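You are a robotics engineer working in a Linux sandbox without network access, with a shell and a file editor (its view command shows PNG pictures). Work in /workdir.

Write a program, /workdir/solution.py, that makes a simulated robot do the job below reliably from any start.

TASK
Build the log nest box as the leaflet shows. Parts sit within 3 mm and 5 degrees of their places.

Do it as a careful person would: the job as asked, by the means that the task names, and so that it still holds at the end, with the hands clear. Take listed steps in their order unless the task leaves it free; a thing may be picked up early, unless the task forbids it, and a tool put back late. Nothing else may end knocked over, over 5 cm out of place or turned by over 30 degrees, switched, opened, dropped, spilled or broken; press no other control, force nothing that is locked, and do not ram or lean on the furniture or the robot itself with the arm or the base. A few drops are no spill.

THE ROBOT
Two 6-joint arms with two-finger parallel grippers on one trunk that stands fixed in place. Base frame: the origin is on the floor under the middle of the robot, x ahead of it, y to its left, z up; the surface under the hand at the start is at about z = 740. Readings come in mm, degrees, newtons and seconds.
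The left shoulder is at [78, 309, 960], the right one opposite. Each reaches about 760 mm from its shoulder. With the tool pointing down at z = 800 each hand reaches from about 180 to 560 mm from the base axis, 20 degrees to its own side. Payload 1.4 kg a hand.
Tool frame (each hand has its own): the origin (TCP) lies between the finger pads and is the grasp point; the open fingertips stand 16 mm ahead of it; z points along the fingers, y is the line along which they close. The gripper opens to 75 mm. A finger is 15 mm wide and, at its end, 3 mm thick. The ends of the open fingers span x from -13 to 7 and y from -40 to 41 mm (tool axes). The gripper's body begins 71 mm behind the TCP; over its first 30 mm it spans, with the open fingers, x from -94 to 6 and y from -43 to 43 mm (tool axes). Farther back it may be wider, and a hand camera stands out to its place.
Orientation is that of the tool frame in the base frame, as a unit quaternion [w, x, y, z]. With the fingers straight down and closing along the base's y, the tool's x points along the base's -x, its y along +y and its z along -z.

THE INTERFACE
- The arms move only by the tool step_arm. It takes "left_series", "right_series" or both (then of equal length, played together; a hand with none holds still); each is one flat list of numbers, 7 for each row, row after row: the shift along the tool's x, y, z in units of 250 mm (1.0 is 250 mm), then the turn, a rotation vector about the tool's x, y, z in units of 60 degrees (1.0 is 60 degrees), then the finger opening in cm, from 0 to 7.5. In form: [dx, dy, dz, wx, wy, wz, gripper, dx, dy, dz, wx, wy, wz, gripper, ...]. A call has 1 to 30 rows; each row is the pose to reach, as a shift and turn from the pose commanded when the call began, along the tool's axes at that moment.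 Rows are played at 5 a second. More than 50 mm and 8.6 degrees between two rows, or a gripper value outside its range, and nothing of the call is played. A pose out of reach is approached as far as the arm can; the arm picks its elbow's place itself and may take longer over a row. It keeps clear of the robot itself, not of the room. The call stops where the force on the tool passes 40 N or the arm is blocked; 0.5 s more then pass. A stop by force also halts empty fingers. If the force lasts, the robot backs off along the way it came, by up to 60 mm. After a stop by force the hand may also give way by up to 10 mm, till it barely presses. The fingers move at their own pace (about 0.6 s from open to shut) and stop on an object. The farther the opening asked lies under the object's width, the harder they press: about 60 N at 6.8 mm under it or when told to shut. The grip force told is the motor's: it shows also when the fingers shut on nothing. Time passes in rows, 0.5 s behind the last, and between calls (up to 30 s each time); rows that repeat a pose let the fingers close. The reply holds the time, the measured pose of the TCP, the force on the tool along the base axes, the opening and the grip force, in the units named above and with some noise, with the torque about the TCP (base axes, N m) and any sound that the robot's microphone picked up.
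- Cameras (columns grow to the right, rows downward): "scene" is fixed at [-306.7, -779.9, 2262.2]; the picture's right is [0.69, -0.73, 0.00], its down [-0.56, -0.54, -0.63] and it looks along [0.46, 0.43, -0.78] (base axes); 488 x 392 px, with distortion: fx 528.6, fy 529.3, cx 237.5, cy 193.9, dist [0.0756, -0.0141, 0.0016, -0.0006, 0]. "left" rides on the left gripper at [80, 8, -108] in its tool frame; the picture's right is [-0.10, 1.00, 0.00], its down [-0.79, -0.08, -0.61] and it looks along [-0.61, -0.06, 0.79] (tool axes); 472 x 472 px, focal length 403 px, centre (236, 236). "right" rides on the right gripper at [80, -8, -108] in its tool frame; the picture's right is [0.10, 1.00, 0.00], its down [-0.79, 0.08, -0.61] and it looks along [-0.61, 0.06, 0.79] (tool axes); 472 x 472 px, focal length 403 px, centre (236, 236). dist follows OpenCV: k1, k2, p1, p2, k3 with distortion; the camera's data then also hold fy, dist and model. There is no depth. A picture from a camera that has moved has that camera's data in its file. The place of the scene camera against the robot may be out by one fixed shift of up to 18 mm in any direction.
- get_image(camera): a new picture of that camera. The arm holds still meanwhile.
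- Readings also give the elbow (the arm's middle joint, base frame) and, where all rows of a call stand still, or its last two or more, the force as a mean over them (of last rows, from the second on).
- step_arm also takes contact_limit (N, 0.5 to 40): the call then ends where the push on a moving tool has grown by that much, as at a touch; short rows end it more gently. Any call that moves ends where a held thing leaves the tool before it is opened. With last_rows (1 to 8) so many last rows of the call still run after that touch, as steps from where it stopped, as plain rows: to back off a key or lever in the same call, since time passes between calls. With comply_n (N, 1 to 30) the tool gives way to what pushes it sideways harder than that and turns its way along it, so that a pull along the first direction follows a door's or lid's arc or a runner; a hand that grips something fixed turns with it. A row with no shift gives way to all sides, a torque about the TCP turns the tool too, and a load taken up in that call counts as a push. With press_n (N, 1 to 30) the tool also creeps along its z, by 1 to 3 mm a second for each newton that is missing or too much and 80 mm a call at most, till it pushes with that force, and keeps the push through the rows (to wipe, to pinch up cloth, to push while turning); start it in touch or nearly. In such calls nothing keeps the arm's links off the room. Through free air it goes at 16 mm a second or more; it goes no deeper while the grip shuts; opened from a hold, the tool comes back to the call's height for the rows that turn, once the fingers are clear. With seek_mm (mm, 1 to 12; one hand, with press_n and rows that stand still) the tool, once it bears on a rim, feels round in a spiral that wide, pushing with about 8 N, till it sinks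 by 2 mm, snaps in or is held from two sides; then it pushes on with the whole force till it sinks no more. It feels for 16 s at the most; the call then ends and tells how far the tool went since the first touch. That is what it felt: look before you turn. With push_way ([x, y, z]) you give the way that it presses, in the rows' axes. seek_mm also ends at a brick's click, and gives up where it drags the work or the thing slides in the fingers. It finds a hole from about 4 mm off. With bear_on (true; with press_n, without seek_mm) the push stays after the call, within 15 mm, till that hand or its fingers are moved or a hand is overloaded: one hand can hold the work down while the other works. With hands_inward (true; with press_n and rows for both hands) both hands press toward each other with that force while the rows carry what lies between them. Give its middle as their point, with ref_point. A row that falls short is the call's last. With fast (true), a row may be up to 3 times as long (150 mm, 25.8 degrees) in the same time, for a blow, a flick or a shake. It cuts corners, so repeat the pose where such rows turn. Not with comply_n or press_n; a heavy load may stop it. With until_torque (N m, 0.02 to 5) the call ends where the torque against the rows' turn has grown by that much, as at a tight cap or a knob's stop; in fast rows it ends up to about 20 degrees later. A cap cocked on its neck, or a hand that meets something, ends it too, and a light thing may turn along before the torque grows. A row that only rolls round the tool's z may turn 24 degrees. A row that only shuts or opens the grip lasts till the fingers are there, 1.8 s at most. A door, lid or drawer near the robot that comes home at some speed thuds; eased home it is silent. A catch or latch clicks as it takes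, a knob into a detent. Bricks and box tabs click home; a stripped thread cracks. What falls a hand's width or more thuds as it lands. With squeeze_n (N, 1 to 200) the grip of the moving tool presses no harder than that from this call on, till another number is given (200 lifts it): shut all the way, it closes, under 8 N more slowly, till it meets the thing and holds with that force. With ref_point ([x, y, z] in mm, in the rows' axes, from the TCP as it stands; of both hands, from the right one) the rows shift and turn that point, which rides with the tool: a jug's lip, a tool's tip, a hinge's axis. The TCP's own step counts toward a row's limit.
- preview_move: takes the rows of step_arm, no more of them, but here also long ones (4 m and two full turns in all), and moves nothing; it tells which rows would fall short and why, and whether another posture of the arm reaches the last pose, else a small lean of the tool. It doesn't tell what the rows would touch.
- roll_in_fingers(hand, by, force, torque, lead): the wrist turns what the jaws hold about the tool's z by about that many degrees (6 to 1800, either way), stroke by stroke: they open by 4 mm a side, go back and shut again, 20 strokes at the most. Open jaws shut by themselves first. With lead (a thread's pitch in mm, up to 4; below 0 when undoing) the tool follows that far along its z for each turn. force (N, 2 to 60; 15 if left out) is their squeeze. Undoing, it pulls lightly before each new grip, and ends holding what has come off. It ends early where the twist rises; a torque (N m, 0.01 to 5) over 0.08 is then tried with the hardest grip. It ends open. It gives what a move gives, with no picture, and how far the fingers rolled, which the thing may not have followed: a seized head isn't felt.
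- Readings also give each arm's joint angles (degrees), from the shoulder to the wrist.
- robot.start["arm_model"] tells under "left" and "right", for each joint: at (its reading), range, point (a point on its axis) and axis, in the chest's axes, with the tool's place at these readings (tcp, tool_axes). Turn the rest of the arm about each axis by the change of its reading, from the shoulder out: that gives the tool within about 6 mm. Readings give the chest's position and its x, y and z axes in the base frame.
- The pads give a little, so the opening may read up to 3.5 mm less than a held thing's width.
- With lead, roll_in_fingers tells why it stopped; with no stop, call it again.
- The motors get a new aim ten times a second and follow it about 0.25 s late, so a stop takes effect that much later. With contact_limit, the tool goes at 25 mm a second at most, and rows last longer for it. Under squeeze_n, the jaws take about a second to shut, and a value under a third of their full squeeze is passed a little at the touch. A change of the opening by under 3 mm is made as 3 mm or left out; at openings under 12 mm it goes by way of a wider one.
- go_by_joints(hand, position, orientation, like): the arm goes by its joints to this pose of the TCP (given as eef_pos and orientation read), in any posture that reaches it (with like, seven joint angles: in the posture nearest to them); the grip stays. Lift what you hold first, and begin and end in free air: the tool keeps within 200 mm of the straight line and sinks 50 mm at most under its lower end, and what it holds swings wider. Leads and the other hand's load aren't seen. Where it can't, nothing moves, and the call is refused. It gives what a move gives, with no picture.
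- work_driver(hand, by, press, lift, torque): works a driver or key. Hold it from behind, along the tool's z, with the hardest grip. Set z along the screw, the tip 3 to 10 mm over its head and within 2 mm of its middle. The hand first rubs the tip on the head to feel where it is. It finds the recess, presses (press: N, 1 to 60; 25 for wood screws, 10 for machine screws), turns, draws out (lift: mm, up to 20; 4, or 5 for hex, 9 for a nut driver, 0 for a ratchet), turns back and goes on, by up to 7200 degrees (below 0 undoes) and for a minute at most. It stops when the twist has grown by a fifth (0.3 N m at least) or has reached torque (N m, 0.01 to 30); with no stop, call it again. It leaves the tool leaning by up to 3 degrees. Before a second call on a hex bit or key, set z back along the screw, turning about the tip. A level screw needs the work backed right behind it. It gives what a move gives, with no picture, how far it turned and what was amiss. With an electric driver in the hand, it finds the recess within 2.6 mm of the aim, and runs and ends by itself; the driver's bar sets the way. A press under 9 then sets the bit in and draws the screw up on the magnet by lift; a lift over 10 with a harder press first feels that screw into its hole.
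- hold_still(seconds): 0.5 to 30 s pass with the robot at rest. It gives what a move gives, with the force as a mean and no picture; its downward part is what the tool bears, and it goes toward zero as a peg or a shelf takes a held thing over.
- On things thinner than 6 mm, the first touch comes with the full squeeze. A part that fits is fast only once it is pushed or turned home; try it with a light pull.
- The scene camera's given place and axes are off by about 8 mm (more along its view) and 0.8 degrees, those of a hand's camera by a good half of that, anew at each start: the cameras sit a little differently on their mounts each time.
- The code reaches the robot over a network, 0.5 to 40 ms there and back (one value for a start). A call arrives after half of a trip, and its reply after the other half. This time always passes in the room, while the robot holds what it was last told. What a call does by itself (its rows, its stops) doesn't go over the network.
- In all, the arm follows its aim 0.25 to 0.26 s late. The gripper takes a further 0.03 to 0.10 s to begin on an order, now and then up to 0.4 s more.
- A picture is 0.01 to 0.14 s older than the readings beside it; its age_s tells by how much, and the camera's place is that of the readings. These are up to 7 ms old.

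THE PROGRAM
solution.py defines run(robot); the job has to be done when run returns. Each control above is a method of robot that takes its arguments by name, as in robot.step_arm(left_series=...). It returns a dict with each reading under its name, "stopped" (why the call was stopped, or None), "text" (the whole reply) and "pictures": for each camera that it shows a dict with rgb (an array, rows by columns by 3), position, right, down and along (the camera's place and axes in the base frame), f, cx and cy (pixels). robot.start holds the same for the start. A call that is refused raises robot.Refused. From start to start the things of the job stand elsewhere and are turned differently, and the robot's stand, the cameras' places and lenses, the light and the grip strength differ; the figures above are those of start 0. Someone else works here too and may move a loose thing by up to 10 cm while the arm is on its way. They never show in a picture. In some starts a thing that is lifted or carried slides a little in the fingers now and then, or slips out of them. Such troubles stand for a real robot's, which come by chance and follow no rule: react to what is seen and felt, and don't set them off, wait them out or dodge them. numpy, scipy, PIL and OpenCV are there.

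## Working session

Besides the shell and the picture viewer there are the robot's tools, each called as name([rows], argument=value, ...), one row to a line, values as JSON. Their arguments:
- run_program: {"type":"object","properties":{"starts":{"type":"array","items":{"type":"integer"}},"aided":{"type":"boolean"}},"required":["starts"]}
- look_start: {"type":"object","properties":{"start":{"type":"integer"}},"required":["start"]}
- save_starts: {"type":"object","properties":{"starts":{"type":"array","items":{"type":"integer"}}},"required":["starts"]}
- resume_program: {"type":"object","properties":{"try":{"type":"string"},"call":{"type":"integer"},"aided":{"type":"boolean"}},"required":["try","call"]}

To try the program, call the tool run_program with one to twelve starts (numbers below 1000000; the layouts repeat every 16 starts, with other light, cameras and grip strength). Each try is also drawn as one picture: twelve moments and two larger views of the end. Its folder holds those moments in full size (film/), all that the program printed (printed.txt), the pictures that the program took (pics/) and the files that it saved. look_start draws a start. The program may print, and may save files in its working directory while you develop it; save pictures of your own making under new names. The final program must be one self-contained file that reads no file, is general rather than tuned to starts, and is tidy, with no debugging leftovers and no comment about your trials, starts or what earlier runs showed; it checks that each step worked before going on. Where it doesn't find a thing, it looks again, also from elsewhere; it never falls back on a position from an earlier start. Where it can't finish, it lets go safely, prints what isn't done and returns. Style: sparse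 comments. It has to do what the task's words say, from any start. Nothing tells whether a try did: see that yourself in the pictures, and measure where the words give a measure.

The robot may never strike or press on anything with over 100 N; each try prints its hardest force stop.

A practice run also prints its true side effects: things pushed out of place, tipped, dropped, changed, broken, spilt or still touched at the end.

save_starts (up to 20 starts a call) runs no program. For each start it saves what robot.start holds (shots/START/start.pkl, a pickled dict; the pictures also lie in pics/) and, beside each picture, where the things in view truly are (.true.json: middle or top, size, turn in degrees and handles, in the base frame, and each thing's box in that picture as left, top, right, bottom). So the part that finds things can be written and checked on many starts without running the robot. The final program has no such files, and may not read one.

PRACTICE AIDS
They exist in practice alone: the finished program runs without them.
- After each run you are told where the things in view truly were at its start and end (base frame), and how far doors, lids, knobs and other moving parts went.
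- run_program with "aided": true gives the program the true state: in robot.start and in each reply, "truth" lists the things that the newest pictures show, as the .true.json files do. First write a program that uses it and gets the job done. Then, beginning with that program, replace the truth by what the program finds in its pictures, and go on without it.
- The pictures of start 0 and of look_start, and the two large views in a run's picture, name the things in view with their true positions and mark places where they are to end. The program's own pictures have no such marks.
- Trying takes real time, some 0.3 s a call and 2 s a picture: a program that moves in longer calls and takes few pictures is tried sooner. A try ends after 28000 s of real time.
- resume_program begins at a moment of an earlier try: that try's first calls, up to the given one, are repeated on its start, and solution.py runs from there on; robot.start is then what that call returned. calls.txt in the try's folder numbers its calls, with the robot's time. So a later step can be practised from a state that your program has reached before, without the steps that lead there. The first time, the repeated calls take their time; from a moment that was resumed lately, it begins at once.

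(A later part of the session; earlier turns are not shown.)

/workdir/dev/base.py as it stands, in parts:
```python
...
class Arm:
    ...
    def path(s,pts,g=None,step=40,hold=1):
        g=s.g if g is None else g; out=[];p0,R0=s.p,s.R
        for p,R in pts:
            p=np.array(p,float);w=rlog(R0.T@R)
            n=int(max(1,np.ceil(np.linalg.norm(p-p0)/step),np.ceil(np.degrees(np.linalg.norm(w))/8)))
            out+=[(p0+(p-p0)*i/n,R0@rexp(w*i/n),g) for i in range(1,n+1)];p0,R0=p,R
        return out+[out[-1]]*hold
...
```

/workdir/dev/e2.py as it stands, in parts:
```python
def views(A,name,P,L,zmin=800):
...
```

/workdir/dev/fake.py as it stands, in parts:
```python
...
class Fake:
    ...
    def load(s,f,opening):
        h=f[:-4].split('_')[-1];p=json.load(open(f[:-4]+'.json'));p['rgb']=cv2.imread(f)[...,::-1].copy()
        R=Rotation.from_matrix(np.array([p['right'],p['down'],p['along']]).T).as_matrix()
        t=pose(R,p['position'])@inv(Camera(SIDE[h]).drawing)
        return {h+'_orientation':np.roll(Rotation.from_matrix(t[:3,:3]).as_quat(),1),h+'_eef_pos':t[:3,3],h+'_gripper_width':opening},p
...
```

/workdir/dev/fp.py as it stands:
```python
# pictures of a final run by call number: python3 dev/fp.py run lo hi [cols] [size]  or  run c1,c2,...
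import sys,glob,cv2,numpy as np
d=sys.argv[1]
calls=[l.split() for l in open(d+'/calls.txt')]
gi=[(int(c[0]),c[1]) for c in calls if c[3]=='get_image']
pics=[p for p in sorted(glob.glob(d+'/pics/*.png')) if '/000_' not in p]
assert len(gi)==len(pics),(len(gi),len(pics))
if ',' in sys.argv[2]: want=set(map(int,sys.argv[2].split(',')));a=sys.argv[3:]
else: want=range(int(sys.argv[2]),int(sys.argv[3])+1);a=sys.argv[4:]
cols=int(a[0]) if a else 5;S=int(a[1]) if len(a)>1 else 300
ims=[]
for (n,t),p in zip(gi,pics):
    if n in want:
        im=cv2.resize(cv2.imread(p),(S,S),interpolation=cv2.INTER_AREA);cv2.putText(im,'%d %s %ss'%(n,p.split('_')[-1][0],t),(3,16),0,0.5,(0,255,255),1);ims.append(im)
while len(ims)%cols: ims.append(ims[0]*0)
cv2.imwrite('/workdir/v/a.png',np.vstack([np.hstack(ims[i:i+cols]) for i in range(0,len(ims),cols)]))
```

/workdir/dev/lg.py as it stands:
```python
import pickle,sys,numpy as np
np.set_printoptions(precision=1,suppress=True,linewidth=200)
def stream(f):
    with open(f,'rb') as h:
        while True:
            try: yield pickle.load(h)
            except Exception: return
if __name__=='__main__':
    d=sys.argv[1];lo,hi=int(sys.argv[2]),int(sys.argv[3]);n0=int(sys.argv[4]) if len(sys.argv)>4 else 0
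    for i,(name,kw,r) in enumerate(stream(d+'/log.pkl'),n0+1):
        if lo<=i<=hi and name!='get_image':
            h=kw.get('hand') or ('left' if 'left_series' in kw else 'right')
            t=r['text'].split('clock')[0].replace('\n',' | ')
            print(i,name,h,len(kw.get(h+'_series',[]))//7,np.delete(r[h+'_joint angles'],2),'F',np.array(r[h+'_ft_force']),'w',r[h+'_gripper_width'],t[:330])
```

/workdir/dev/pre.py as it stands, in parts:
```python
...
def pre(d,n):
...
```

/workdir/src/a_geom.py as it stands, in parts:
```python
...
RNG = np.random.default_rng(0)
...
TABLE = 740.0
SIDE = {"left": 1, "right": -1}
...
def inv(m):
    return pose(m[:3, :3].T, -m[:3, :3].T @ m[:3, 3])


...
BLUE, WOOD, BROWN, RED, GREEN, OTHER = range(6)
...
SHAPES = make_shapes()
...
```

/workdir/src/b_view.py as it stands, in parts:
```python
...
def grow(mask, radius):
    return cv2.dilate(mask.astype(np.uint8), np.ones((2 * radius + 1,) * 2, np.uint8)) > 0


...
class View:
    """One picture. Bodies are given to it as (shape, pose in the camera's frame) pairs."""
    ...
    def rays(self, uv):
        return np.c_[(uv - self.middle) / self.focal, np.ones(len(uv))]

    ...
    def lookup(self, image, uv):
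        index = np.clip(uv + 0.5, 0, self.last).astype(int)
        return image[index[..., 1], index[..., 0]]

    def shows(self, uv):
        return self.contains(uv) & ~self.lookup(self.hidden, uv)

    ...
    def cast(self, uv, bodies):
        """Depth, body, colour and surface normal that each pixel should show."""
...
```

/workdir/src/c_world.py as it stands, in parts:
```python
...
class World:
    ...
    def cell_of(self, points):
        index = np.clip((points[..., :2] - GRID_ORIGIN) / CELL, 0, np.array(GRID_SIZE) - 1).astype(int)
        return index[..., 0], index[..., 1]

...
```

View /workdir/v/a.png

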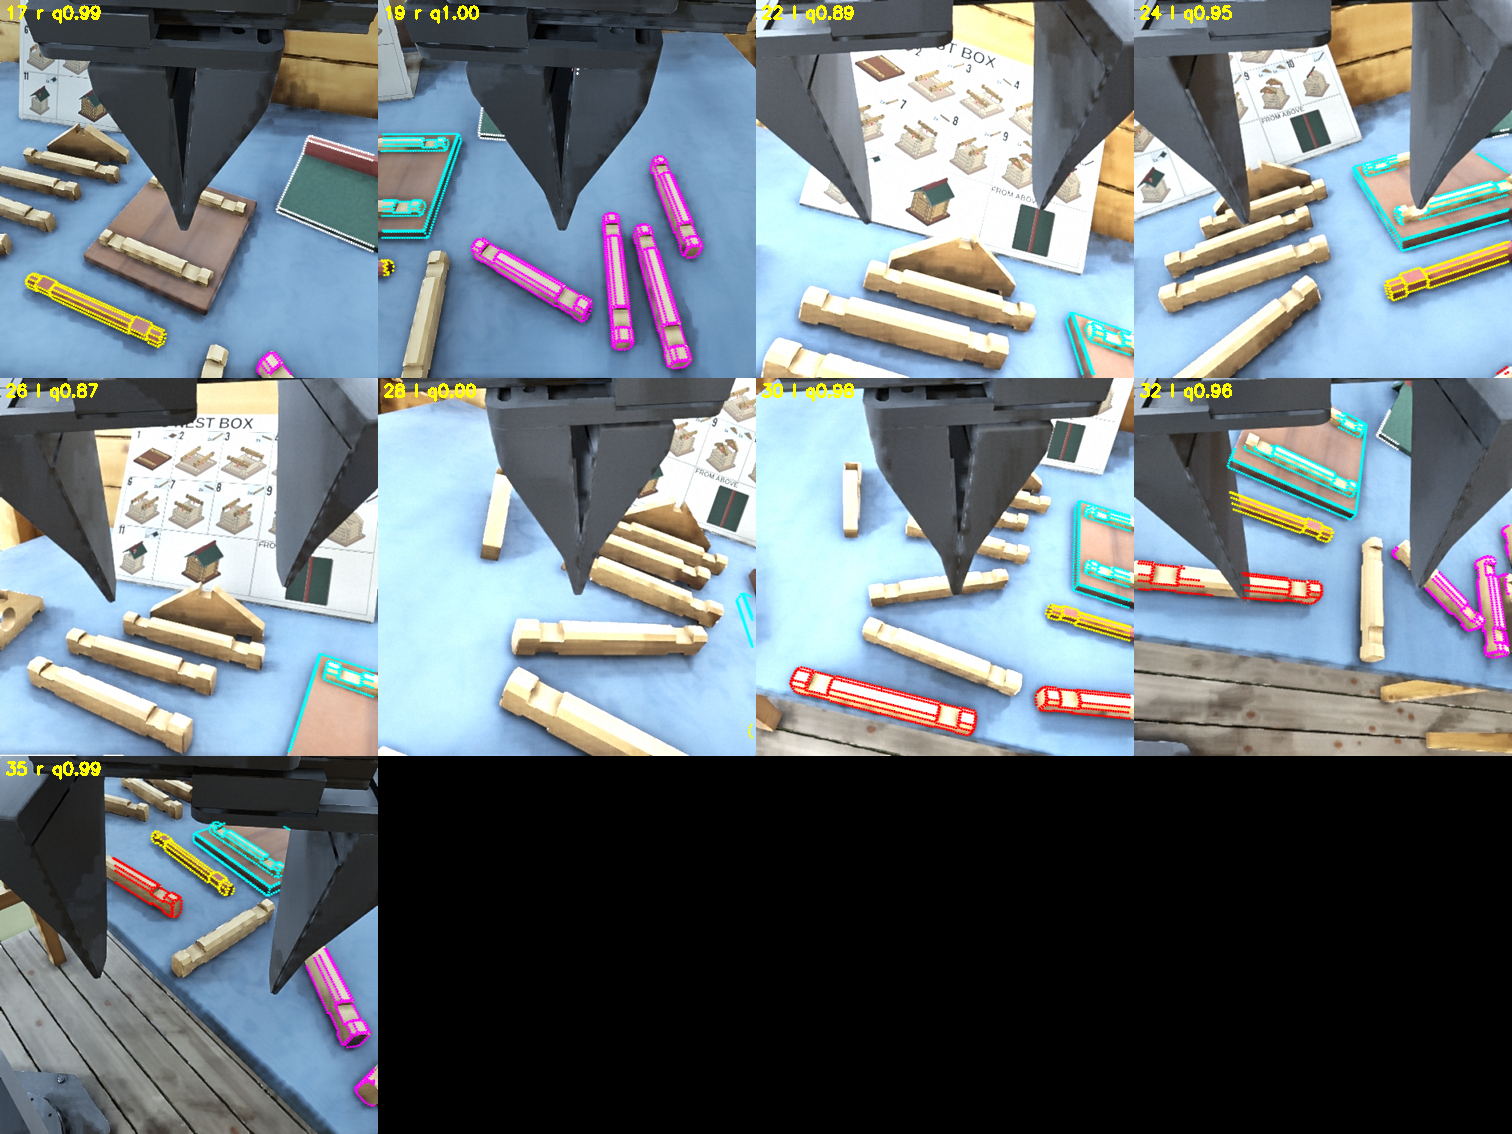

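```bash
cd /workdir; cat dev/idn.py; sed -n '/^def chroma_of/,/^class Camera/p' src/b_view.py; sed -n '/^class View/,$p' src/b_view.py | head -150
```

```text
# identification on single looks: run:lo-hi ...
import sys;sys.path.insert(0,'/workdir/dev')
from ck import *
import lib;lib.note=lambda *a:None
ims=[];V='v' in sys.argv
for a in sys.argv[1:]:
    if ':' not in a: continue
    s,r=a.split(':');d='runs/019_start'+s if '/' not in s else s
    for n in calls(d,[r]):
        h,pic=pre(d,n);w=h.world;k=list(w.parts);old=list(w.leads);lib.DBG=[];t=time.time();h.look(pic)
        f=lambda p:'%s%d%s'%(p.kind,p.roll,p.middle.round().astype(int))
        print(s[-2:],n,'%.1fs'%(time.time()-t),'NEW',*[f(p) for p in w.parts if p not in k],'| leads',*[f(p)+'L'*int(p.likely) for p in w.leads if p not in old])
        if V:
            for e in lib.DBG: print('      ',e[0],np.round(e[1:7],2),e[7])
        v=h.view;w.parts+=[p for p in w.leads if p not in old];ims.append(overlay(v,w,v.eye,1,'%s:%d'%(s[-2:],n)))
mont(ims[:12],4,'/workdir/v/a.png')
def chroma_of(rgb):
    level = np.log(np.maximum(rgb, 0) + 4)
    return level[..., [0, 2]] - level[..., 1:2]


class Camera:
class View:
    """One picture. Bodies are given to it as (shape, pose in the camera's frame) pairs."""

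    def __init__(self, picture, camera, opening):
        self.rgb = picture["rgb"].astype(np.float32)
        self.focal, self.middle = picture["f"], np.array([picture["cx"], picture["cy"]]) - 0.5
        self.last = np.array(self.rgb.shape[1::-1]) - 1
        self.hidden = camera.hidden(self, opening)
        self.colour = camera.colours(self.rgb, self.hidden)
        self.hidden[[0, -1]] = self.hidden[:, [0, -1]] = True
        self.maps, self.eye, self.quality = {}, None, 0.0

    def pixels(self, points):
        return points[..., :2] / np.maximum(points[..., 2:], 1) * self.focal + self.middle

    def rays(self, uv):
        return np.c_[(uv - self.middle) / self.focal, np.ones(len(uv))]

    def contains(self, uv):
        return ((uv > 4) & (uv < self.last - 4)).all(-1)

    def lookup(self, image, uv):
        index = np.clip(uv + 0.5, 0, self.last).astype(int)
        return image[index[..., 1], index[..., 0]]

    def shows(self, uv):
        return self.contains(uv) & ~self.lookup(self.hidden, uv)

    def outline(self, bodies, but=None):
        mask = np.zeros(self.colour.shape, np.uint8)
        for shape, m in bodies:
            for colour, corners, _ in shape.pieces:
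                points = apply(m, corners)
                if points[:, 2].min() > 1 and colour != but:
                    cv2.fillConvexPoly(mask, cv2.convexHull(self.pixels(points).round().astype(np.int32)), 1)
        return mask > 0

    def cast(self, uv, bodies):
        """Depth, body, colour and surface normal that each pixel should show."""
        rays, n = self.rays(uv), len(uv)
        depth, owner, colour, normal = np.full(n, 1e5), np.full(n, -1), np.full(n, BLUE), np.zeros((n, 3))

        def within(corners, among):
            box_uv, u, v = self.pixels(corners), uv[among, 0], uv[among, 1]
            (u0, v0), (u1, v1) = box_uv.min(0), box_uv.max(0)
            return among[(u >= u0) & (u <= u1) & (v >= v0) & (v <= v1)]

        for b, (shape, m) in enumerate(bodies):
            near = within(apply(m, shape.corners), np.arange(n))
            for piece_colour, corners, planes in shape.pieces if len(near) else ():
                i = within(apply(m, corners), near)
                facing = planes[:, :3] @ m[:3, :3].T
                slope = facing @ rays[i].T
                t = (facing @ m[:3, 3] - planes[:, 3])[:, None] / (slope + 1e-12)
                entries = np.where(slope < 0, t, -1e9)
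                entry = entries.max(0)
                hit = (entry < np.where(slope < 0, 1e9, t).min(0)) & (entry > 0) & (entry < depth[i])
                j = i[hit]
                depth[j], owner[j], colour[j], normal[j] = entry[hit], b, piece_colour, facing[entries[:, hit].argmax(0)]
        return depth, owner, colour, normal

    def edges(self, bodies, which, step=5.0):
        body, local, ends = [], [], []
        for b in which:
            shape, m = bodies[b]
            seen = ((inv(m)[:3, 3] - shape.edges[:, :1]) * shape.edges[:, 2:]).sum(2).max(1) > 0
            body += [b] * seen.sum()
            local.append(shape.edges[seen, :2])
            ends.append(apply(m, local[-1]))
        body, local, ends = np.array(body, int), np.vstack(local), np.vstack(ends)
        run = np.diff(self.pixels(ends), axis=1)[:, 0]
        length = np.minimum(norm(run), 500) * (ends[..., 2].min(1) > 15)
        step = max(step, length.sum() / 9000)
        count = np.where(length > 4, np.maximum(length / step, 1), 0).astype(int)
        e = np.repeat(np.arange(len(count)), count)
        t = ((np.arange(len(e)) - np.repeat(np.cumsum(count) - count, count) + 0.5) / count[e])[:, None]
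        points = ends[e, 0] * (1 - t) + ends[e, 1] * t
        found = Edges(body=body[e], local=local[e, 0] * (1 - t) + local[e, 1] * t, points=points, uv=self.pixels(points),
                      normal=run[e, ::-1] * [-1, 1] / norm(run[e])[:, None],
                      lengthwise=np.abs(local[e, 0, 0] - local[e, 1, 0]) > 1.5, line=e)
        found = found[self.shows(found.uv)]
        found = found[self.cast(found.uv, bodies)[0] > found.points[:, 2] - 0.4]
        sides = np.array([-1, 1])[:, None, None] * found.normal
        depth, owner, _, facing = self.cast((found.uv + 0.3 * sides).reshape(-1, 2), bodies)
        behind, owner, facing = depth.reshape(2, -1) - found.points[:, 2], owner.reshape(2, -1), facing.reshape(2, -1, 3)
        parallel = (facing[0] * facing[1]).sum(1)
        crease = (owner[0] != owner[1]) | (parallel < 0.9) | (np.abs(((behind[1] - behind[0])[:, None] * facing[0] * self.rays(found.uv)).sum(1)) > 2)
        found = found[(owner == found.body).any(0) & crease]
        sides = np.array([-1, 1])[:, None, None] * found.normal
        _, owner, colour, _ = self.cast((found.uv + 2.5 * sides).reshape(-1, 2), bodies)
        found.owner, found.colour = owner.reshape(2, -1).T, colour.reshape(2, -1).T
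        found.border = found.colour[:, 0] != found.colour[:, 1]
        found.share = np.bincount(found.line)[found.line] ** -0.5 * np.where(found.border, 1, 0.7)
        return found

    def motion(self, points, frame):
        """Pixel motion of points per unit of twist in a frame, both given in the camera's frame."""
        z = points[:, 2]
        rate = np.zeros((len(z), 2, 3))
        rate[:, 0, 0] = rate[:, 1, 1] = 1
        rate[:, :, 2] = -points[:, :2] / z[:, None]
        rate = rate @ frame[:3, :3] * (self.focal / z)[:, None, None]
        return np.concatenate([rate, np.cross(apply(inv(frame), points)[:, None], rate) * RAD], 2)

    def profiles(self, uv, normal, reach):
        offsets, total = np.arange(-reach, reach + 0.01, 0.5)[None, :, None], 0
        for aside in (-1.3, 0, 1.3):
            at = ((uv + aside * normal[:, ::-1] * [1, -1])[:, None] + normal[:, None] * offsets).astype(np.float32)
            total = total + cv2.remap(self.rgb, at[..., 0], at[..., 1], cv2.INTER_CUBIC, borderMode=cv2.BORDER_REPLICATE)
        return total / 3

    def crossings(self, edges, uv, reach):
        """Offsets along each point's normal, and weights that are above zero where an edge crosses there."""
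        profile = self.profiles(uv, edges.normal, reach + 2)
        level = cv2.blur(profile.mean(2), (15, 1))[:, 3:-4, None].clip(0) + 1
        light = profile.clip(0) ** GAMMA
        strength = norm((light[:, 5:-2] - light[:, 2:-5]) / (GAMMA * level ** (GAMMA - 1)))
        expected = CHROMA[edges.colour[:, 1]] - CHROMA[edges.colour[:, 0]]
        chroma = chroma_of(profile)
        change = (chroma[:, 7:] - chroma[:, :-7])[:, 1:-1]
        along = (change * expected[:, None]).sum(2) / ((expected ** 2).sum(1)[:, None] + 1e-9)
        fitting = np.clip(np.where(edges.border[:, None], along / 0.3, 2.2 - norm(change) / 0.22), 0, 1)
        a, b, c = strength[:, :-2], strength[:, 1:-1], strength[:, 2:]
        offsets = (np.arange(b.shape[1]) - (b.shape[1] - 1) / 2 + np.clip(0.5 * (a - c) / (a - 2 * b + c - 1e-9), -1, 1)) / 2
        return offsets, (b >= c) * (b > a) * np.clip((b - 4) / 20, 0, 1) * fitting

    def match(self, edges, uv, reach):
        """Offset along the normal of the picture's edge next to each point, and a weight for it."""
        offsets, weight = self.crossings(edges, uv, reach)
        best = np.arange(len(uv)), (weight * np.exp(-0.5 * (offsets / (0.6 * reach)) ** 2)).argmax(1)
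        return offsets[best], weight[best]

    def lock(self, edges, motion, covariance, start=np.zeros(6), reach=24):
        """Edge matching from many starting points; gives the best twist and its score, with 1 for a perfect fit."""
        keep = np.argsort(-edges.share * RNG.uniform(0.2, 1, len(edges)))[:320]
        edges, motion, root = edges[keep], motion[keep], square_root(covariance)
        uv, across = edges.uv + motion @ start, (motion * edges.normal[:, :, None]).sum(1)
        offsets, weight = self.crossings(edges, uv, reach)
        weight = weight * self.shows(uv[:, None] + offsets[..., None] * edges.normal[:, None]) * edges.share[:, None]
        top = np.arange(len(uv))[:, None], np.argsort(-weight * (1 - np.abs(offsets) / reach / 3))[:, :2 + reach // 3]
        offsets, weight = np.float32(offsets[top] + (across @ start)[:, None]).T[:, None], np.float32(weight[top]).T[:, None]
        rate = across @ root
        squares = (rate[:, :, None] * rate[:, None]).reshape(-1, 36)
        stiffness = (edges.share @ squares).reshape(6, 6) / edges.share.sum()
        best = np.array([np.linalg.lstsq(root, start, rcond=1e-4)[0]])
        for widths in ((reach / 12, reach / 5, reach / 2), (1.5, reach / 6)):
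            spreads = [square_root(np.linalg.inv(np.eye(6) / 2 + stiffness / w ** 2)) for w in widths]
            x = np.vstack([best, *(best[0] + RNG.normal(size=(reach, 6)) @ s.T for s in spreads)])
            for blur in (2.0, 1.5, 1.2, 0.9, 0.9, 0.8):
                miss = offsets - np.float32(x @ rate.T)
```

```bash
cd /workdir; sed -n '/^class View/,$p' src/b_view.py | sed -n '150,$p'; grep -n "AGREEMENT\|^CHROMA" -A1 src/a_geom.py src/b_view.py | head -30; python3 dev/idn.py runs/021_start119:22-26 v | cut -c1-200; cat > /tmp/t7.py <<'E'
import sys;sys.path.insert(0,'/workdir/dev')
from pre import *
ims=[]
pal=np.zeros((6,3),np.uint8);pal[BLUE]=(255,100,0);pal[WOOD]=(0,220,255);pal[BROWN]=(30,60,120);pal[RED]=(0,0,255);pal[GREEN]=(0,160,0);pal[OTHER]=(128,128,128)
for n in map(int,sys.argv[2:]):
    h,pic=pre(sys.argv[1],n);v=View(pic,h.camera,h.opening)
    ims+=[np.ascontiguousarray(np.uint8(v.rgb)[...,::-1]),pal[v.colour]];print(n,h.camera.cast,(v.rgb>=254).mean((0,1)))
cv2.imwrite('/workdir/v/a.png',np.vstack([np.hstack(ims[0::2]),np.hstack(ims[1::2])]))
E
python3 /tmp/t7.py runs/021_start119 22 26 30
```

```text
                miss = offsets - np.float32(x @ rate.T)
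                pulls = weight * np.exp(-0.5 * (miss / blur) ** 2)
                score, pulls = pulls.max(0).sum(1) - 0.5 * (x * x).sum(1), pulls / blur ** 2
                best = x[[score.argmax()]]
                x = x + np.linalg.solve(np.eye(6) + (pulls.sum(0) @ squares).reshape(-1, 6, 6),
                                        ((pulls * miss).sum(0) @ rate - x)[..., None])[..., 0]
        return root @ best[0], score.max() / (edges.share.sum() + 5)

    def evidence(self, blur):
        """Blurred maps: five of colour agreement, then four of edge strength by direction."""
        if not self.maps:
            level = np.log(cv2.GaussianBlur(self.rgb, (0, 0), 0.7) + 20)
            dx, dy = cv2.Sobel(level, -1, 1, 0, scale=1 / 8), cv2.Sobel(level, -1, 0, 1, scale=1 / 8)
            xx, xy, yy = (cv2.transform(a * b, np.ones((1, 3))) for a, b in ((dx, dx), (dx, dy), (dy, dy)))
            slopes = [np.minimum(np.sqrt(np.abs(s)) / 0.07, 1) for s in (xx, (xx + yy) / 2 + xy, yy, (xx + yy) / 2 - xy)]
            self.maps[0] = np.array([*AGREEMENT[:, self.colour], *slopes])
            self.maps[0][:, self.hidden] = np.float32([0.6] * 5 + [0.35] * 4)[:, None]
        if blur not in self.maps:
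            self.maps[blur] = np.array([cv2.blur(m, (blur, blur)) for m in self.maps[0]])
        return self.maps[blur]

    def search(self, edges, motion, covariance, tries=400):
        """The twist, out of a Gaussian, under which the edges fit best: a random search, coarse to fine."""
        keep = RNG.permutation(len(edges))[:330]
        edges, motion = edges[keep], motion[keep]
        root = square_root(covariance)
        motion, b = motion @ root, edges.border
        across = (motion * edges.normal[:, :, None]).sum(1)
        stiffness = across.T @ across / len(edges)
        direction = np.round(np.arctan2(edges.normal[:, 1], edges.normal[:, 0]) / RAD / 45).astype(int) % 4
        layer = np.r_[5 + direction, edges.colour[b, 0], edges.colour[b, 1]]
        uv = np.vstack([edges.uv, (edges.uv - 2.5 * edges.normal)[b], (edges.uv + 2.5 * edges.normal)[b]])
        motion = np.vstack([motion, motion[b], motion[b]]).reshape(-1, 6).T.astype(np.float32)
        best, width = np.zeros(6), 1.3 * np.sqrt(np.linalg.eigvalsh(stiffness)[-1])
        for stage in itertools.count():
            maps = self.evidence(13 if width > 9 else 5 if width > 2.5 else 0)
            weight = np.r_[np.full(len(edges), 0.3 if width > 9 else 1), np.ones(2 * b.sum())]
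            spread = np.linalg.cholesky(np.linalg.inv(np.eye(6) * (1 + stage) / 1.7 + stiffness / width ** 2 * (stage > 0)))
            x = np.vstack([best, best + RNG.normal(size=(tries * (3 if width > 9 else 1), 6)) @ spread.T])
            at = uv.astype(np.float32) + (x.astype(np.float32) @ motion).reshape(len(x), -1, 2)
            at = np.clip(at + 0.5, 0, self.last.astype(np.float32)).astype(np.int32)
            score = maps[layer, at[..., 1], at[..., 0]] @ weight / (weight.sum() + 30) - 0.003 * (x * x).sum(1)
            top = np.argsort(-score)[:6]
            top = top[norm((x[top] - x[top[0]]) @ across.T) / np.sqrt(len(edges)) < width]
            best, width = x[top].mean(0), width * 0.45
            if width < 0.5:
                return root @ best

    def refine(self, edges, motion, covariance, start):
        """Robust least squares on the edges; gives the offsets and the normal equations."""
        rate, x = (motion * edges.normal[:, :, None]).sum(1), start
        for reach in (4, 2.5, 2):
            miss, weight = self.match(edges, edges.uv + motion @ x, reach)
            miss = miss + rate @ x
            for _ in range(2):
                w = weight / (1 + ((miss - rate @ x) / (reach / 3)) ** 2) * np.where(edges.border, 0.6, 0.3)
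                information, pull = rate.T @ (rate * w[:, None]), rate.T @ (w * miss)
                x = covariance @ np.linalg.solve(np.eye(len(x)) + information @ covariance, pull)
        edges.good = (np.abs(miss - rate @ x) < 1.3) & (weight > 0.25)
        return x, information, pull

    def agreement(self, edges, moved=0):
        """Per edge point, how well the colours on its two sides agree with those expected."""
        at = (edges.uv + moved)[:, None] + 2.5 * np.array([-1, 1])[:, None] * edges.normal[:, None]
        return np.where(self.shows(at), AGREEMENT[edges.colour, self.lookup(self.colour, at)], np.nan)


src/b_view.py:7:AGREEMENT = np.array([[1, 0, 0, 0, 0, 0.5], [0, 1, 0.6, 0.1, 0, 0.4], [0, 0.3, 1, 0.5, 0, 0.4],
src/b_view.py-8-                      [0, 0, 0.5, 1, 0, 0.3], [0, 0, 0, 0, 1, 0.4]], np.float32)
--
src/b_view.py:10:CHROMA = np.array([[-0.28, 0.23], [0.1, -0.25], [0.2, -0.1], [0.55, 0], [-0.38, -0.06]])
src/b_view.py-11-GRIPPER_CHROMA = np.array([-0.05, 0.04])
--
src/b_view.py:298:            self.maps[0] = np.array([*AGREEMENT[:, self.colour], *slopes])
src/b_view.py-299-            self.maps[0][:, self.hidden] = np.float32([0.6] * 5 + [0.35] * 4)[:, None]
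--
src/b_view.py:347:        return np.where(self.shows(at), AGREEMENT[edges.colour, self.lookup(self.colour, at)], np.nan)
src/b_view.py-348-
19 22 0.6s NEW | leads
       long [  0.85   0.39  52.     0.51   0.38 -59.  ] False
       short [  0.86   0.42  66.     0.52   0.37 -68.5 ] False
       gable [  0.88   0.45  51.     0.45   0.51 -72.5 ] False
       long [   0.64    0.61   17.      0.2     0.41 -130.5 ] False
       short [  0.59   0.8  101.     0.7    0.71  41.5 ] False
       gable [  0.61   0.73  16.     0.5    0.61 -13.5 ] False
       long [   0.43    0.87   35.      0.3     0.42 -135.  ] False
       short [  0.66   0.61  81.     0.56   0.74 -23.  ] False
       long [   0.15    0.79    2.      0.03    0.18 -155.  ] False
       short [  0.32   0.78   7.     0.18   0.18 -75.5 ] False
       gable [   0.24    0.7     8.      0.11    0.44 -121.5 ] False
19 24 0.8s NEW | leads long0[584 137 754] long0[496 159 754] short0[644 151 754]
       long [  0.74   0.94 162.     0.95   0.92 196.5 ] True
       short [  0.73   0.84 114.     0.77   0.73  69.  ] False
       gable [   0.54    0.54   31.      0.23    0.47 -179.5 ] False
       long [  0.71   0.98 145.     0.99   0.95 189.5 ] False
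       short [  0.7    0.96 127.     0.94   0.85 147.  ] False
       gable [  0.76   0.51   8.     0.19   0.62 -57.  ] False
       long [   0.77    0.37   33.      0.28    0.55 -132.5 ] False
       short [ 0.7   0.77 82.    0.64  0.78 11.5 ] False
       gable [   0.64    0.49   40.      0.32    0.75 -128.  ] False
       long [  0.81   0.49  34.     0.51   0.57 -28.  ] False
       short [  0.81   0.39  24.     0.35   0.57 -60.5 ] False
       gable [  0.87   0.39  27.     0.39   0.3  -65.  ] False
       long [ 0.76  0.55 80.    0.71  0.96 46.5 ] True
       short [  0.53   0.68  43.     0.45   0.61 -56.  ] False
       gable [   0.38    0.55    6.      0.09    0.37 -127.5 ] False
       long [   0.41    0.56   23.      0.22    0.43 -149.  ] False
       short [   0.23    0.69   18.      0.18    0.29 -155.5 ] False
       gable [   0.49    0.6    28.      0.24    0.8  -146.5 ] False
19 26 0.6s NEW | leads long0[698 103 754]
       long [  0.79   0.54  69.     0.55   0.39 -54.5 ] False
       short [  0.88   0.48  66.     0.59   0.36 -35.  ] False
       gable [  0.78   0.54  38.     0.38   0.57 -84.5 ] False
       long [   0.5     0.84   52.      0.38    0.43 -128.  ] False
       short [  0.48   0.87  59.     0.44   0.43 -99.  ] False
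       gable [  0.49   0.62   6.     0.12   0.55 -83.5 ] False
       long [  0.64   0.96 112.     0.98   0.91 158.5 ] False
       short [ 0.64  0.84 74.    0.78  0.65 49.  ] False
       gable [   0.43    0.61   27.      0.13    0.83 -329.  ] False
       long [  0.75   0.77 105.     0.76   0.9   79.  ] False
       short [  0.75   0.69  68.     0.59   0.69 -11.  ] False
       gable [   0.31    0.84   15.      0.17    0.31 -138.5 ] False
       long [  0.91   0.47  13.     0.28   0.41 -58.5 ] False
       short [  0.78   0.41   6.     0.19   0.5  -44.  ] False
       gable [  0.55   0.49   5.     0.15   0.5  -51.  ] False
22 [ 0.07 -0.12] [0.24 0.26 0.32]
26 [ 0.07 -0.11] [0.12 0.12 0.18]
30 [ 0.07 -0.12] [0.09 0.16 0.35]
```

View /workdir/v/a.png

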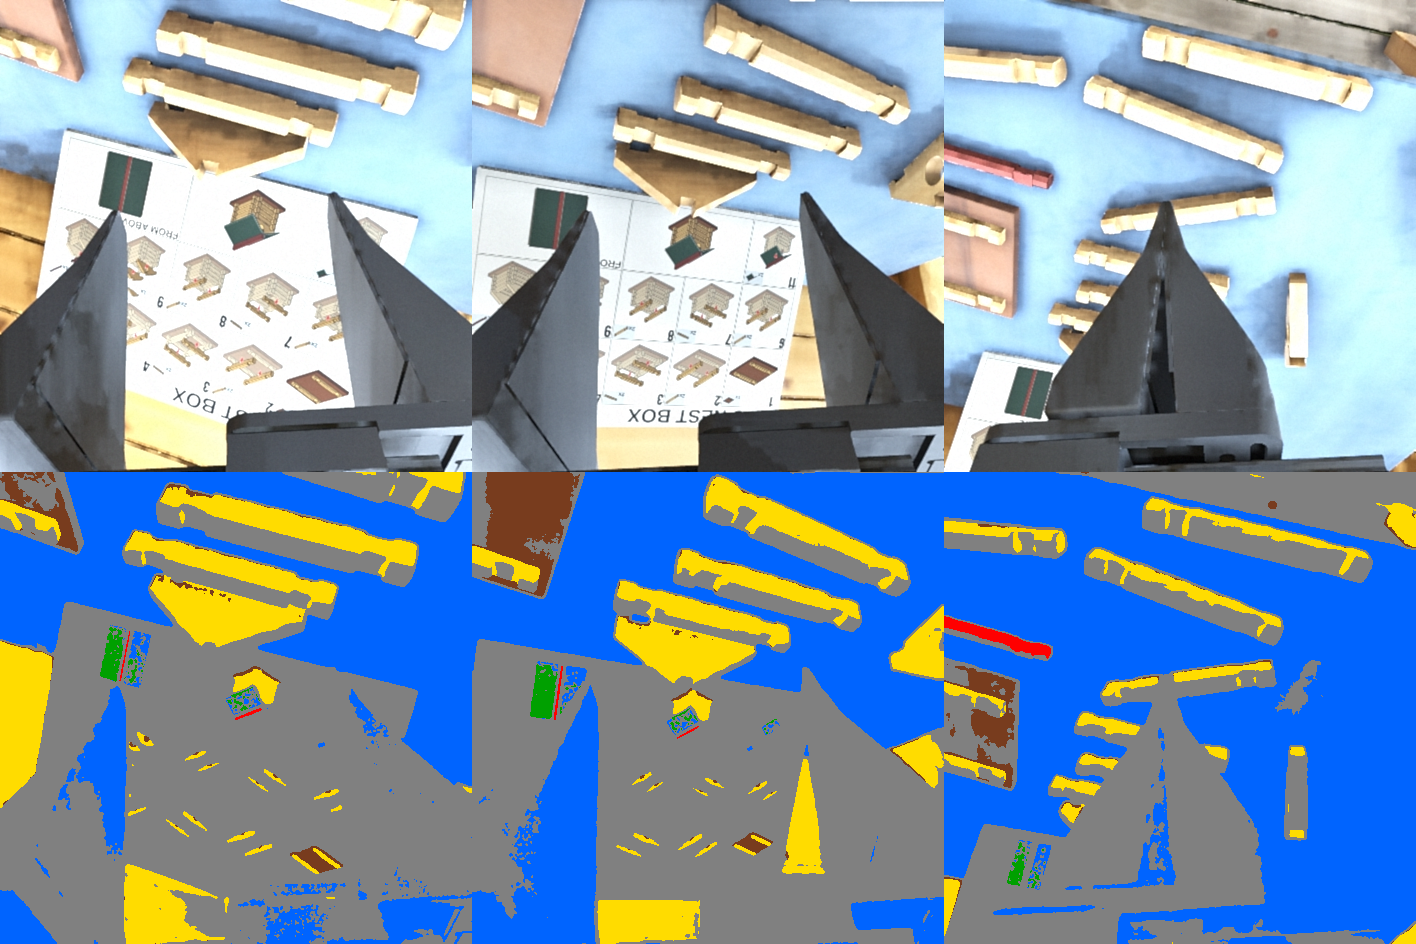

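```bash
cd /workdir; sed -n 1,14p src/b_view.py; cat > /tmp/t8.py <<'E'
import sys,glob;sys.path.insert(0,'/workdir/dev')
from pre import *
from lg import stream
out={}
for d in sys.argv[2:]:
    V={v[0]:v for v in stream(d+'/views.pkl')}
    for hand in SIDE:
        N=[n for n in sorted(V) if V[n][1]==hand and V[n][3]>0.8 and os.path.exists('%s/pre/%04d.z'%(d,n))]
        rows=[]
        for n in [N[i] for i in np.unique(np.linspace(0,len(N)-1,14).astype(int))]:
            h,pic=pre(d,n);v=View(pic,h.camera,h.opening);v.eye=V[n][2]
            if not h.other.parked: continue
            bodies=[(SHAPES[k],inv(v.eye)@m) for k,m,*_ in V[n][4]]
            uv=RNG.uniform(5,466,(2500,2));uv=uv[v.shows(uv)&~v.lookup(grow(v.hidden,8),uv)]
            cs=[v.cast(uv+o,bodies)[2] for o in ([0,0],[3,0],[-3,0],[0,3],[0,-3])]
            ok=(np.array(cs)==cs[0]).all(0);uv,c=uv[ok],cs[0][ok]
            r=v.rays(uv)@v.eye[:3,:3].T;p=v.eye[:3,3]+r*((TABLE-v.eye[2,3])/np.minimum(r[:,2:],-1e-3))
            inl=h.world.inland[h.world.cell_of(p)];lf=h.world.leaflet[h.world.cell_of(p)]
            c=np.where((c==BLUE)&~((inl>25)&(lf<-30)&(n>100)),OTHER,c)
            bl=cv2.GaussianBlur(v.rgb,(0,0),0.8)
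            rows.append(np.c_[np.full(len(c),n),c,v.lookup(v.colour,uv),v.lookup(bl,uv),np.tile(h.camera.cast,(len(c),1)),lf])
        out[d,hand]=np.vstack(rows).astype(np.float32)
pickle.dump(out,open(sys.argv[1],'wb'))
E
(python3 /tmp/t8.py /tmp/c1.pkl runs/021_start* runs/016_start* &  python3 /tmp/t8.py /tmp/c2.pkl runs/019_start* runs/017_start* ; wait) 2>&1 | tail -5; cat > /tmp/t9.py <<'E'
import pickle,numpy as np
np.set_printoptions(precision=2,suppress=True,linewidth=200)
D={**pickle.load(open('/tmp/c1.pkl','rb')),**pickle.load(open('/tmp/c2.pkl','rb'))}
L=[]
for k,a in D.items():
    L.append(([ (a[a[:,1]==c,2]==c).mean() if (a[:,1]==c).any() else np.nan for c in range(5)],k,a[-1,6:8],np.median(a[a[:,1]==0,3:6],0),np.percentile(a[a[:,1]==1,3:6],80,axis=0)))
L.sort(key=lambda r:r[0][1])
for r in L[:22]+L[-3:]: print(r[1][0][5:],r[1][1][0],np.array(r[0]),r[2],r[3].round(),r[4].round())
print(len(L))
E
python3 /tmp/t9.py
```

```text
# ---------------------------------------------------------------- pictures

# Outline of a finger as the hand camera sees it: tool x, y outward from its pad, tool z.
FINGER = np.array([[-56.33, 2.57, -42.78], [-7.82, -0.19, 12.49], [6.19, 0.38, 16.25], [6.33, 2.81, 14.73],
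                   [6.55, 7.45, -12.39], [6.76, 24.93, -54.9], [6.92, 24.74, -63.97]])
# How well a pixel's colour (columns) agrees with an expected colour (rows).
AGREEMENT = np.array([[1, 0, 0, 0, 0, 0.5], [0, 1, 0.6, 0.1, 0, 0.4], [0, 0.3, 1, 0.5, 0, 0.4],
                      [0, 0, 0.5, 1, 0, 0.3], [0, 0, 0, 0, 1, 0.4]], np.float32)
GAMMA = 2.2
CHROMA = np.array([[-0.28, 0.23], [0.1, -0.25], [0.2, -0.1], [0.55, 0], [-0.38, -0.06]])
GRIPPER_CHROMA = np.array([-0.05, 0.04])


def chroma_of(rgb):
021_start119 l [0.75 0.68 0.7  1.   0.92] [ 0.08 -0.1 ] [171. 209. 239.] [254. 254. 221.]
021_start127 l [0.91 0.92 0.97 1.   1.  ] [-0.02 -0.01] [126. 171. 213.] [219. 223. 200.]
017_start29 l [0.98 0.93 0.92 0.98 1.  ] [ 0.1  -0.08] [146. 179. 209.] [254. 228. 182.]
016_start25 l [1.   0.94 0.85 0.98 0.93] [ 0.07 -0.08] [130. 166. 196.] [237. 221. 180.]
021_start119 r [0.93 0.94 0.93 0.96 1.  ] [ 0.01 -0.03] [115. 152. 188.] [203. 200. 174.]
019_start71 l [0.97 0.95 0.84 1.   1.  ] [-0.04 -0.01] [102. 144. 181.] [179. 182. 159.]
019_start71 r [0.87 0.96 0.85 1.   1.  ] [ 0.06 -0.05] [120. 149. 180.] [215. 197. 163.]
017_start29 r [0.94 0.97 0.77 0.96 1.  ] [ 0.06 -0.08] [118. 150. 175.] [198. 181. 143.]
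019_start67 r [0.99 0.97 0.95 0.99 1.  ] [ 0.07 -0.08] [112. 139. 162.] [222. 194. 143.]
021_start127 r [0.98 0.97 0.71 1.   1.  ] [ 0.1  -0.06] [127. 157. 189.] [216. 197. 164.]
019_start74 l [1.   0.97 0.89 1.   0.99] [ 0.06 -0.06] [132. 170. 203.] [236. 218. 181.]
021_start112 r [0.99 0.97 0.78 0.99 0.99] [-0.   -0.05] [110. 150. 183.] [203. 189. 145.]
016_start20 r [0.96 0.97 0.69 1.   0.99] [ 0.06 -0.05] [116. 147. 178.] [203. 181. 142.]
016_start25 r [0.99 0.98 0.91 0.99 1.  ] [ 0.06 -0.07] [117. 148. 176.] [232. 210. 167.]
017_start26 r [1.   0.98 0.88 1.   1.  ] [ 0.05 -0.02] [104. 133. 165.] [193. 176. 146.]
019_start69 l [0.98 0.98 0.99 1.   1.  ] [ 0.1  -0.05] [113. 136. 163.] [209. 184. 146.]
019_start76 l [0.98 0.98 0.76 1.   0.98] [ 0.   -0.03] [109. 147. 180.] [200. 188. 155.]
016_start18 l [1.   0.98 0.98 1.   1.  ] [-0.02 -0.02] [106. 145. 179.] [212. 204. 167.]
019_start74 r [0.99 0.98 0.79 1.   1.  ] [ 0.01 -0.01] [116. 157. 197.] [212. 202. 171.]
017_start28 r [1.   0.98 0.93 1.   1.  ] [ 0.01 -0.03] [114. 151. 185.] [208. 197. 161.]
021_start113 l [0.99 0.98 0.78 1.   0.99] [-0.02 -0.03] [111. 153. 188.] [201. 192. 158.]
019_start76 r [0.91 0.98 0.75 0.99 1.  ] [ 0.03 -0.06] [111. 144. 172.] [208. 193. 159.]
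019_start78 l [0.99 1.   0.89 0.99 0.99] [-0.   -0.02] [ 94. 127. 158.] [200. 182. 136.]
017_start30 l [0.99 1.   0.98 0.78 0.97] [-0.01 -0.01] [ 95. 129. 162.] [201. 185. 142.]
017_start40 l [0.99 1.   0.95 1.   0.97] [-0.04  0.01] [ 83. 116. 149.] [187. 172. 130.]
92
```

```bash
cd /workdir; cat >> /tmp/t9.py <<'E'
for k in [r[1] for r in L[:5]]:
    a=D[k];print(k)
    for name,s in (('wood miss',(a[:,1]==1)&(a[:,2]!=1)),('wood ok',(a[:,1]==1)&(a[:,2]==1)),('blue miss',(a[:,1]==0)&(a[:,2]!=0)),('blue ok',(a[:,1]==0)&(a[:,2]==0)),('brown miss',(a[:,1]==2)&(a[:,2]!=2)),('leaflet',(a[:,1]==5)&(a[:,8]>30))):
        if s.sum()>5:
            p=a[s,3:6];print('  ',name,s.sum(),np.bincount(a[s,2].astype(int),minlength=6),'R',np.percentile(p[:,0],[10,50,90]).round(),'R-B',np.percentile(p[:,0]-p[:,2],[10,30,50,70,90]).round(),'R-G',np.percentile(p[:,0]-p[:,1],[10,50,90]).round())
E
python3 /tmp/t9.py | tail -36; python3 dev/fp.py runs/021_start119 100 330 10 150
```

```text
92
('runs/021_start119', 'left')
   wood miss 443 [  0   0   1   0   0 442] R [253. 254. 255.] R-B [ 8. 19. 27. 36. 48.] R-G [-0.  0.  7.]
   wood ok 950 [  0 950   0   0   0   0] R [125. 191. 253.] R-B [54. 64. 74. 86. 97.] R-G [16. 29. 39.]
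   blue miss 3138 [   0 1358   16    0   19 1745] R [129. 241. 255.] R-B [-1. 15. 37. 61. 80.] R-G [-1.  6. 30.]
   blue ok 9646 [9646    0    0    0    0    0] R [118. 165. 189.] R-B [-84. -80. -76. -70. -58.] R-G [-46. -41. -29.]
   brown miss 281 [  0   0   0   0   0 281] R [120. 198. 227.] R-B [16. 25. 31. 42. 49.] R-G [17. 25. 35.]
   leaflet 1358 [  40   80   11    4   75 1148] R [113. 244. 255.] R-B [-13.  -6.  -0.   0.  29.] R-G [-13.  -0.  12.]
('runs/021_start127', 'left')
   wood miss 215 [  0   0   4   0   0 211] R [131. 225. 241.] R-B [-2.  5.  8. 11. 14.] R-G [-9. -6. -4.]
   wood ok 2446 [   0 2446    0    0    0    0] R [107. 193. 224.] R-B [18. 26. 30. 36. 46.] R-G [-4.  2. 12.]
   blue miss 1423 [   0 1189    9    0   43  182] R [100. 151. 224.] R-B [-16.  24.  32.  57.  67.] R-G [-9.  5. 24.]
   blue ok 13910 [13910     0     0     0     0     0] R [103. 125. 137.] R-B [-98. -93. -90. -87. -75.] R-G [-51. -47. -36.]
   brown miss 7 [0 0 0 1 0 6] R [ 43.  65. 119.] R-B [ 5.  7.  8.  8. 11.] R-G [ 7.  8. 12.]
   leaflet 168 [95  1  0  0 33 39] R [ 68. 107. 162.] R-B [-90. -86. -74. -39. -23.] R-G [-46. -40. -16.]
('runs/017_start29', 'left')
   wood miss 296 [  0   0   0   0   0 296] R [254. 255. 255.] R-B [35. 42. 46. 50. 53.] R-G [-0.  5. 11.]
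   wood ok 4031 [   0 4031    0    0    0    0] R [161. 234. 254.] R-B [ 61.  72.  83.  94. 108.] R-G [21. 34. 46.]
   blue miss 136 [  0 118   0   0   0  18] R [162. 222. 247.] R-B [  2. 117. 122. 127. 132.] R-G [ 5. 52. 57.]
   blue ok 7715 [7715    0    0    0    0    0] R [116. 146. 162.] R-B [-70. -66. -63. -60. -55.] R-G [-37. -33. -26.]
   brown miss 142 [  0  15   0   0   0 127] R [ 66. 107. 143.] R-B [18. 22. 26. 30. 39.] R-G [13. 22. 31.]
   leaflet 744 [ 57  47   8  19  52 561] R [118. 243. 255.] R-B [-18.   1.   6.  15.  44.] R-G [-17.   1.  24.]
('runs/016_start25', 'left')
   wood miss 234 [  0   0   0   0   0 234] R [227. 248. 255.] R-B [30. 37. 40. 42. 44.] R-G [ 2.  9. 13.]
   wood ok 3415 [   0 3415    0    0    0    0] R [133. 212. 242.] R-B [48. 57. 62. 68. 78.] R-G [14. 19. 28.]
   blue miss 11 [ 0  0  0  0  0 11] R [ 57. 170. 212.] R-B [-10.  -9.  -8.  -6.  -5.] R-G [-8. -7. -5.]
   blue ok 7422 [7422    0    0    0    0    0] R [ 93. 130. 148.] R-B [-72. -68. -65. -63. -54.] R-G [-40. -36. -27.]
   brown miss 197 [  0  19   0   0   0 178] R [ 60. 106. 136.] R-B [11. 17. 21. 25. 31.] R-G [ 9. 15. 21.]
   leaflet 469 [ 47  46   6   6  54 310] R [ 57. 176. 212.] R-B [-18.  -9.  -7.  -1.  36.] R-G [-20.  -7.  16.]
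('runs/021_start119', 'right')
   wood miss 88 [ 0  0  3  0  0 85] R [ 88. 205. 228.] R-B [ 8. 19. 20. 22. 23.] R-G [-0.  1.  2.]
   wood ok 1309 [   0 1309    0    0    0    0] R [102. 166. 212.] R-B [27. 36. 42. 49. 58.] R-G [ 3. 12. 21.]
   blue miss 836 [  0 705   8   0   2 121] R [ 74. 130. 179.] R-B [ 1. 35. 46. 62. 67.] R-G [-1. 18. 25.]
   blue ok 10442 [10442     0     0     0     0     0] R [ 86. 114. 129.] R-B [-79. -77. -74. -71. -62.] R-G [-42. -38. -29.]
   brown miss 65 [ 0  0  0  0  0 65] R [ 44.  59. 137.] R-B [ 3.  7. 10. 12. 17.] R-G [ 5. 10. 14.]
   leaflet 195 [ 1 89  7  0  9 89] R [ 65. 132. 187.] R-B [-21. -20.   7.  34.  57.] R-G [-15.   3.  25.]
```

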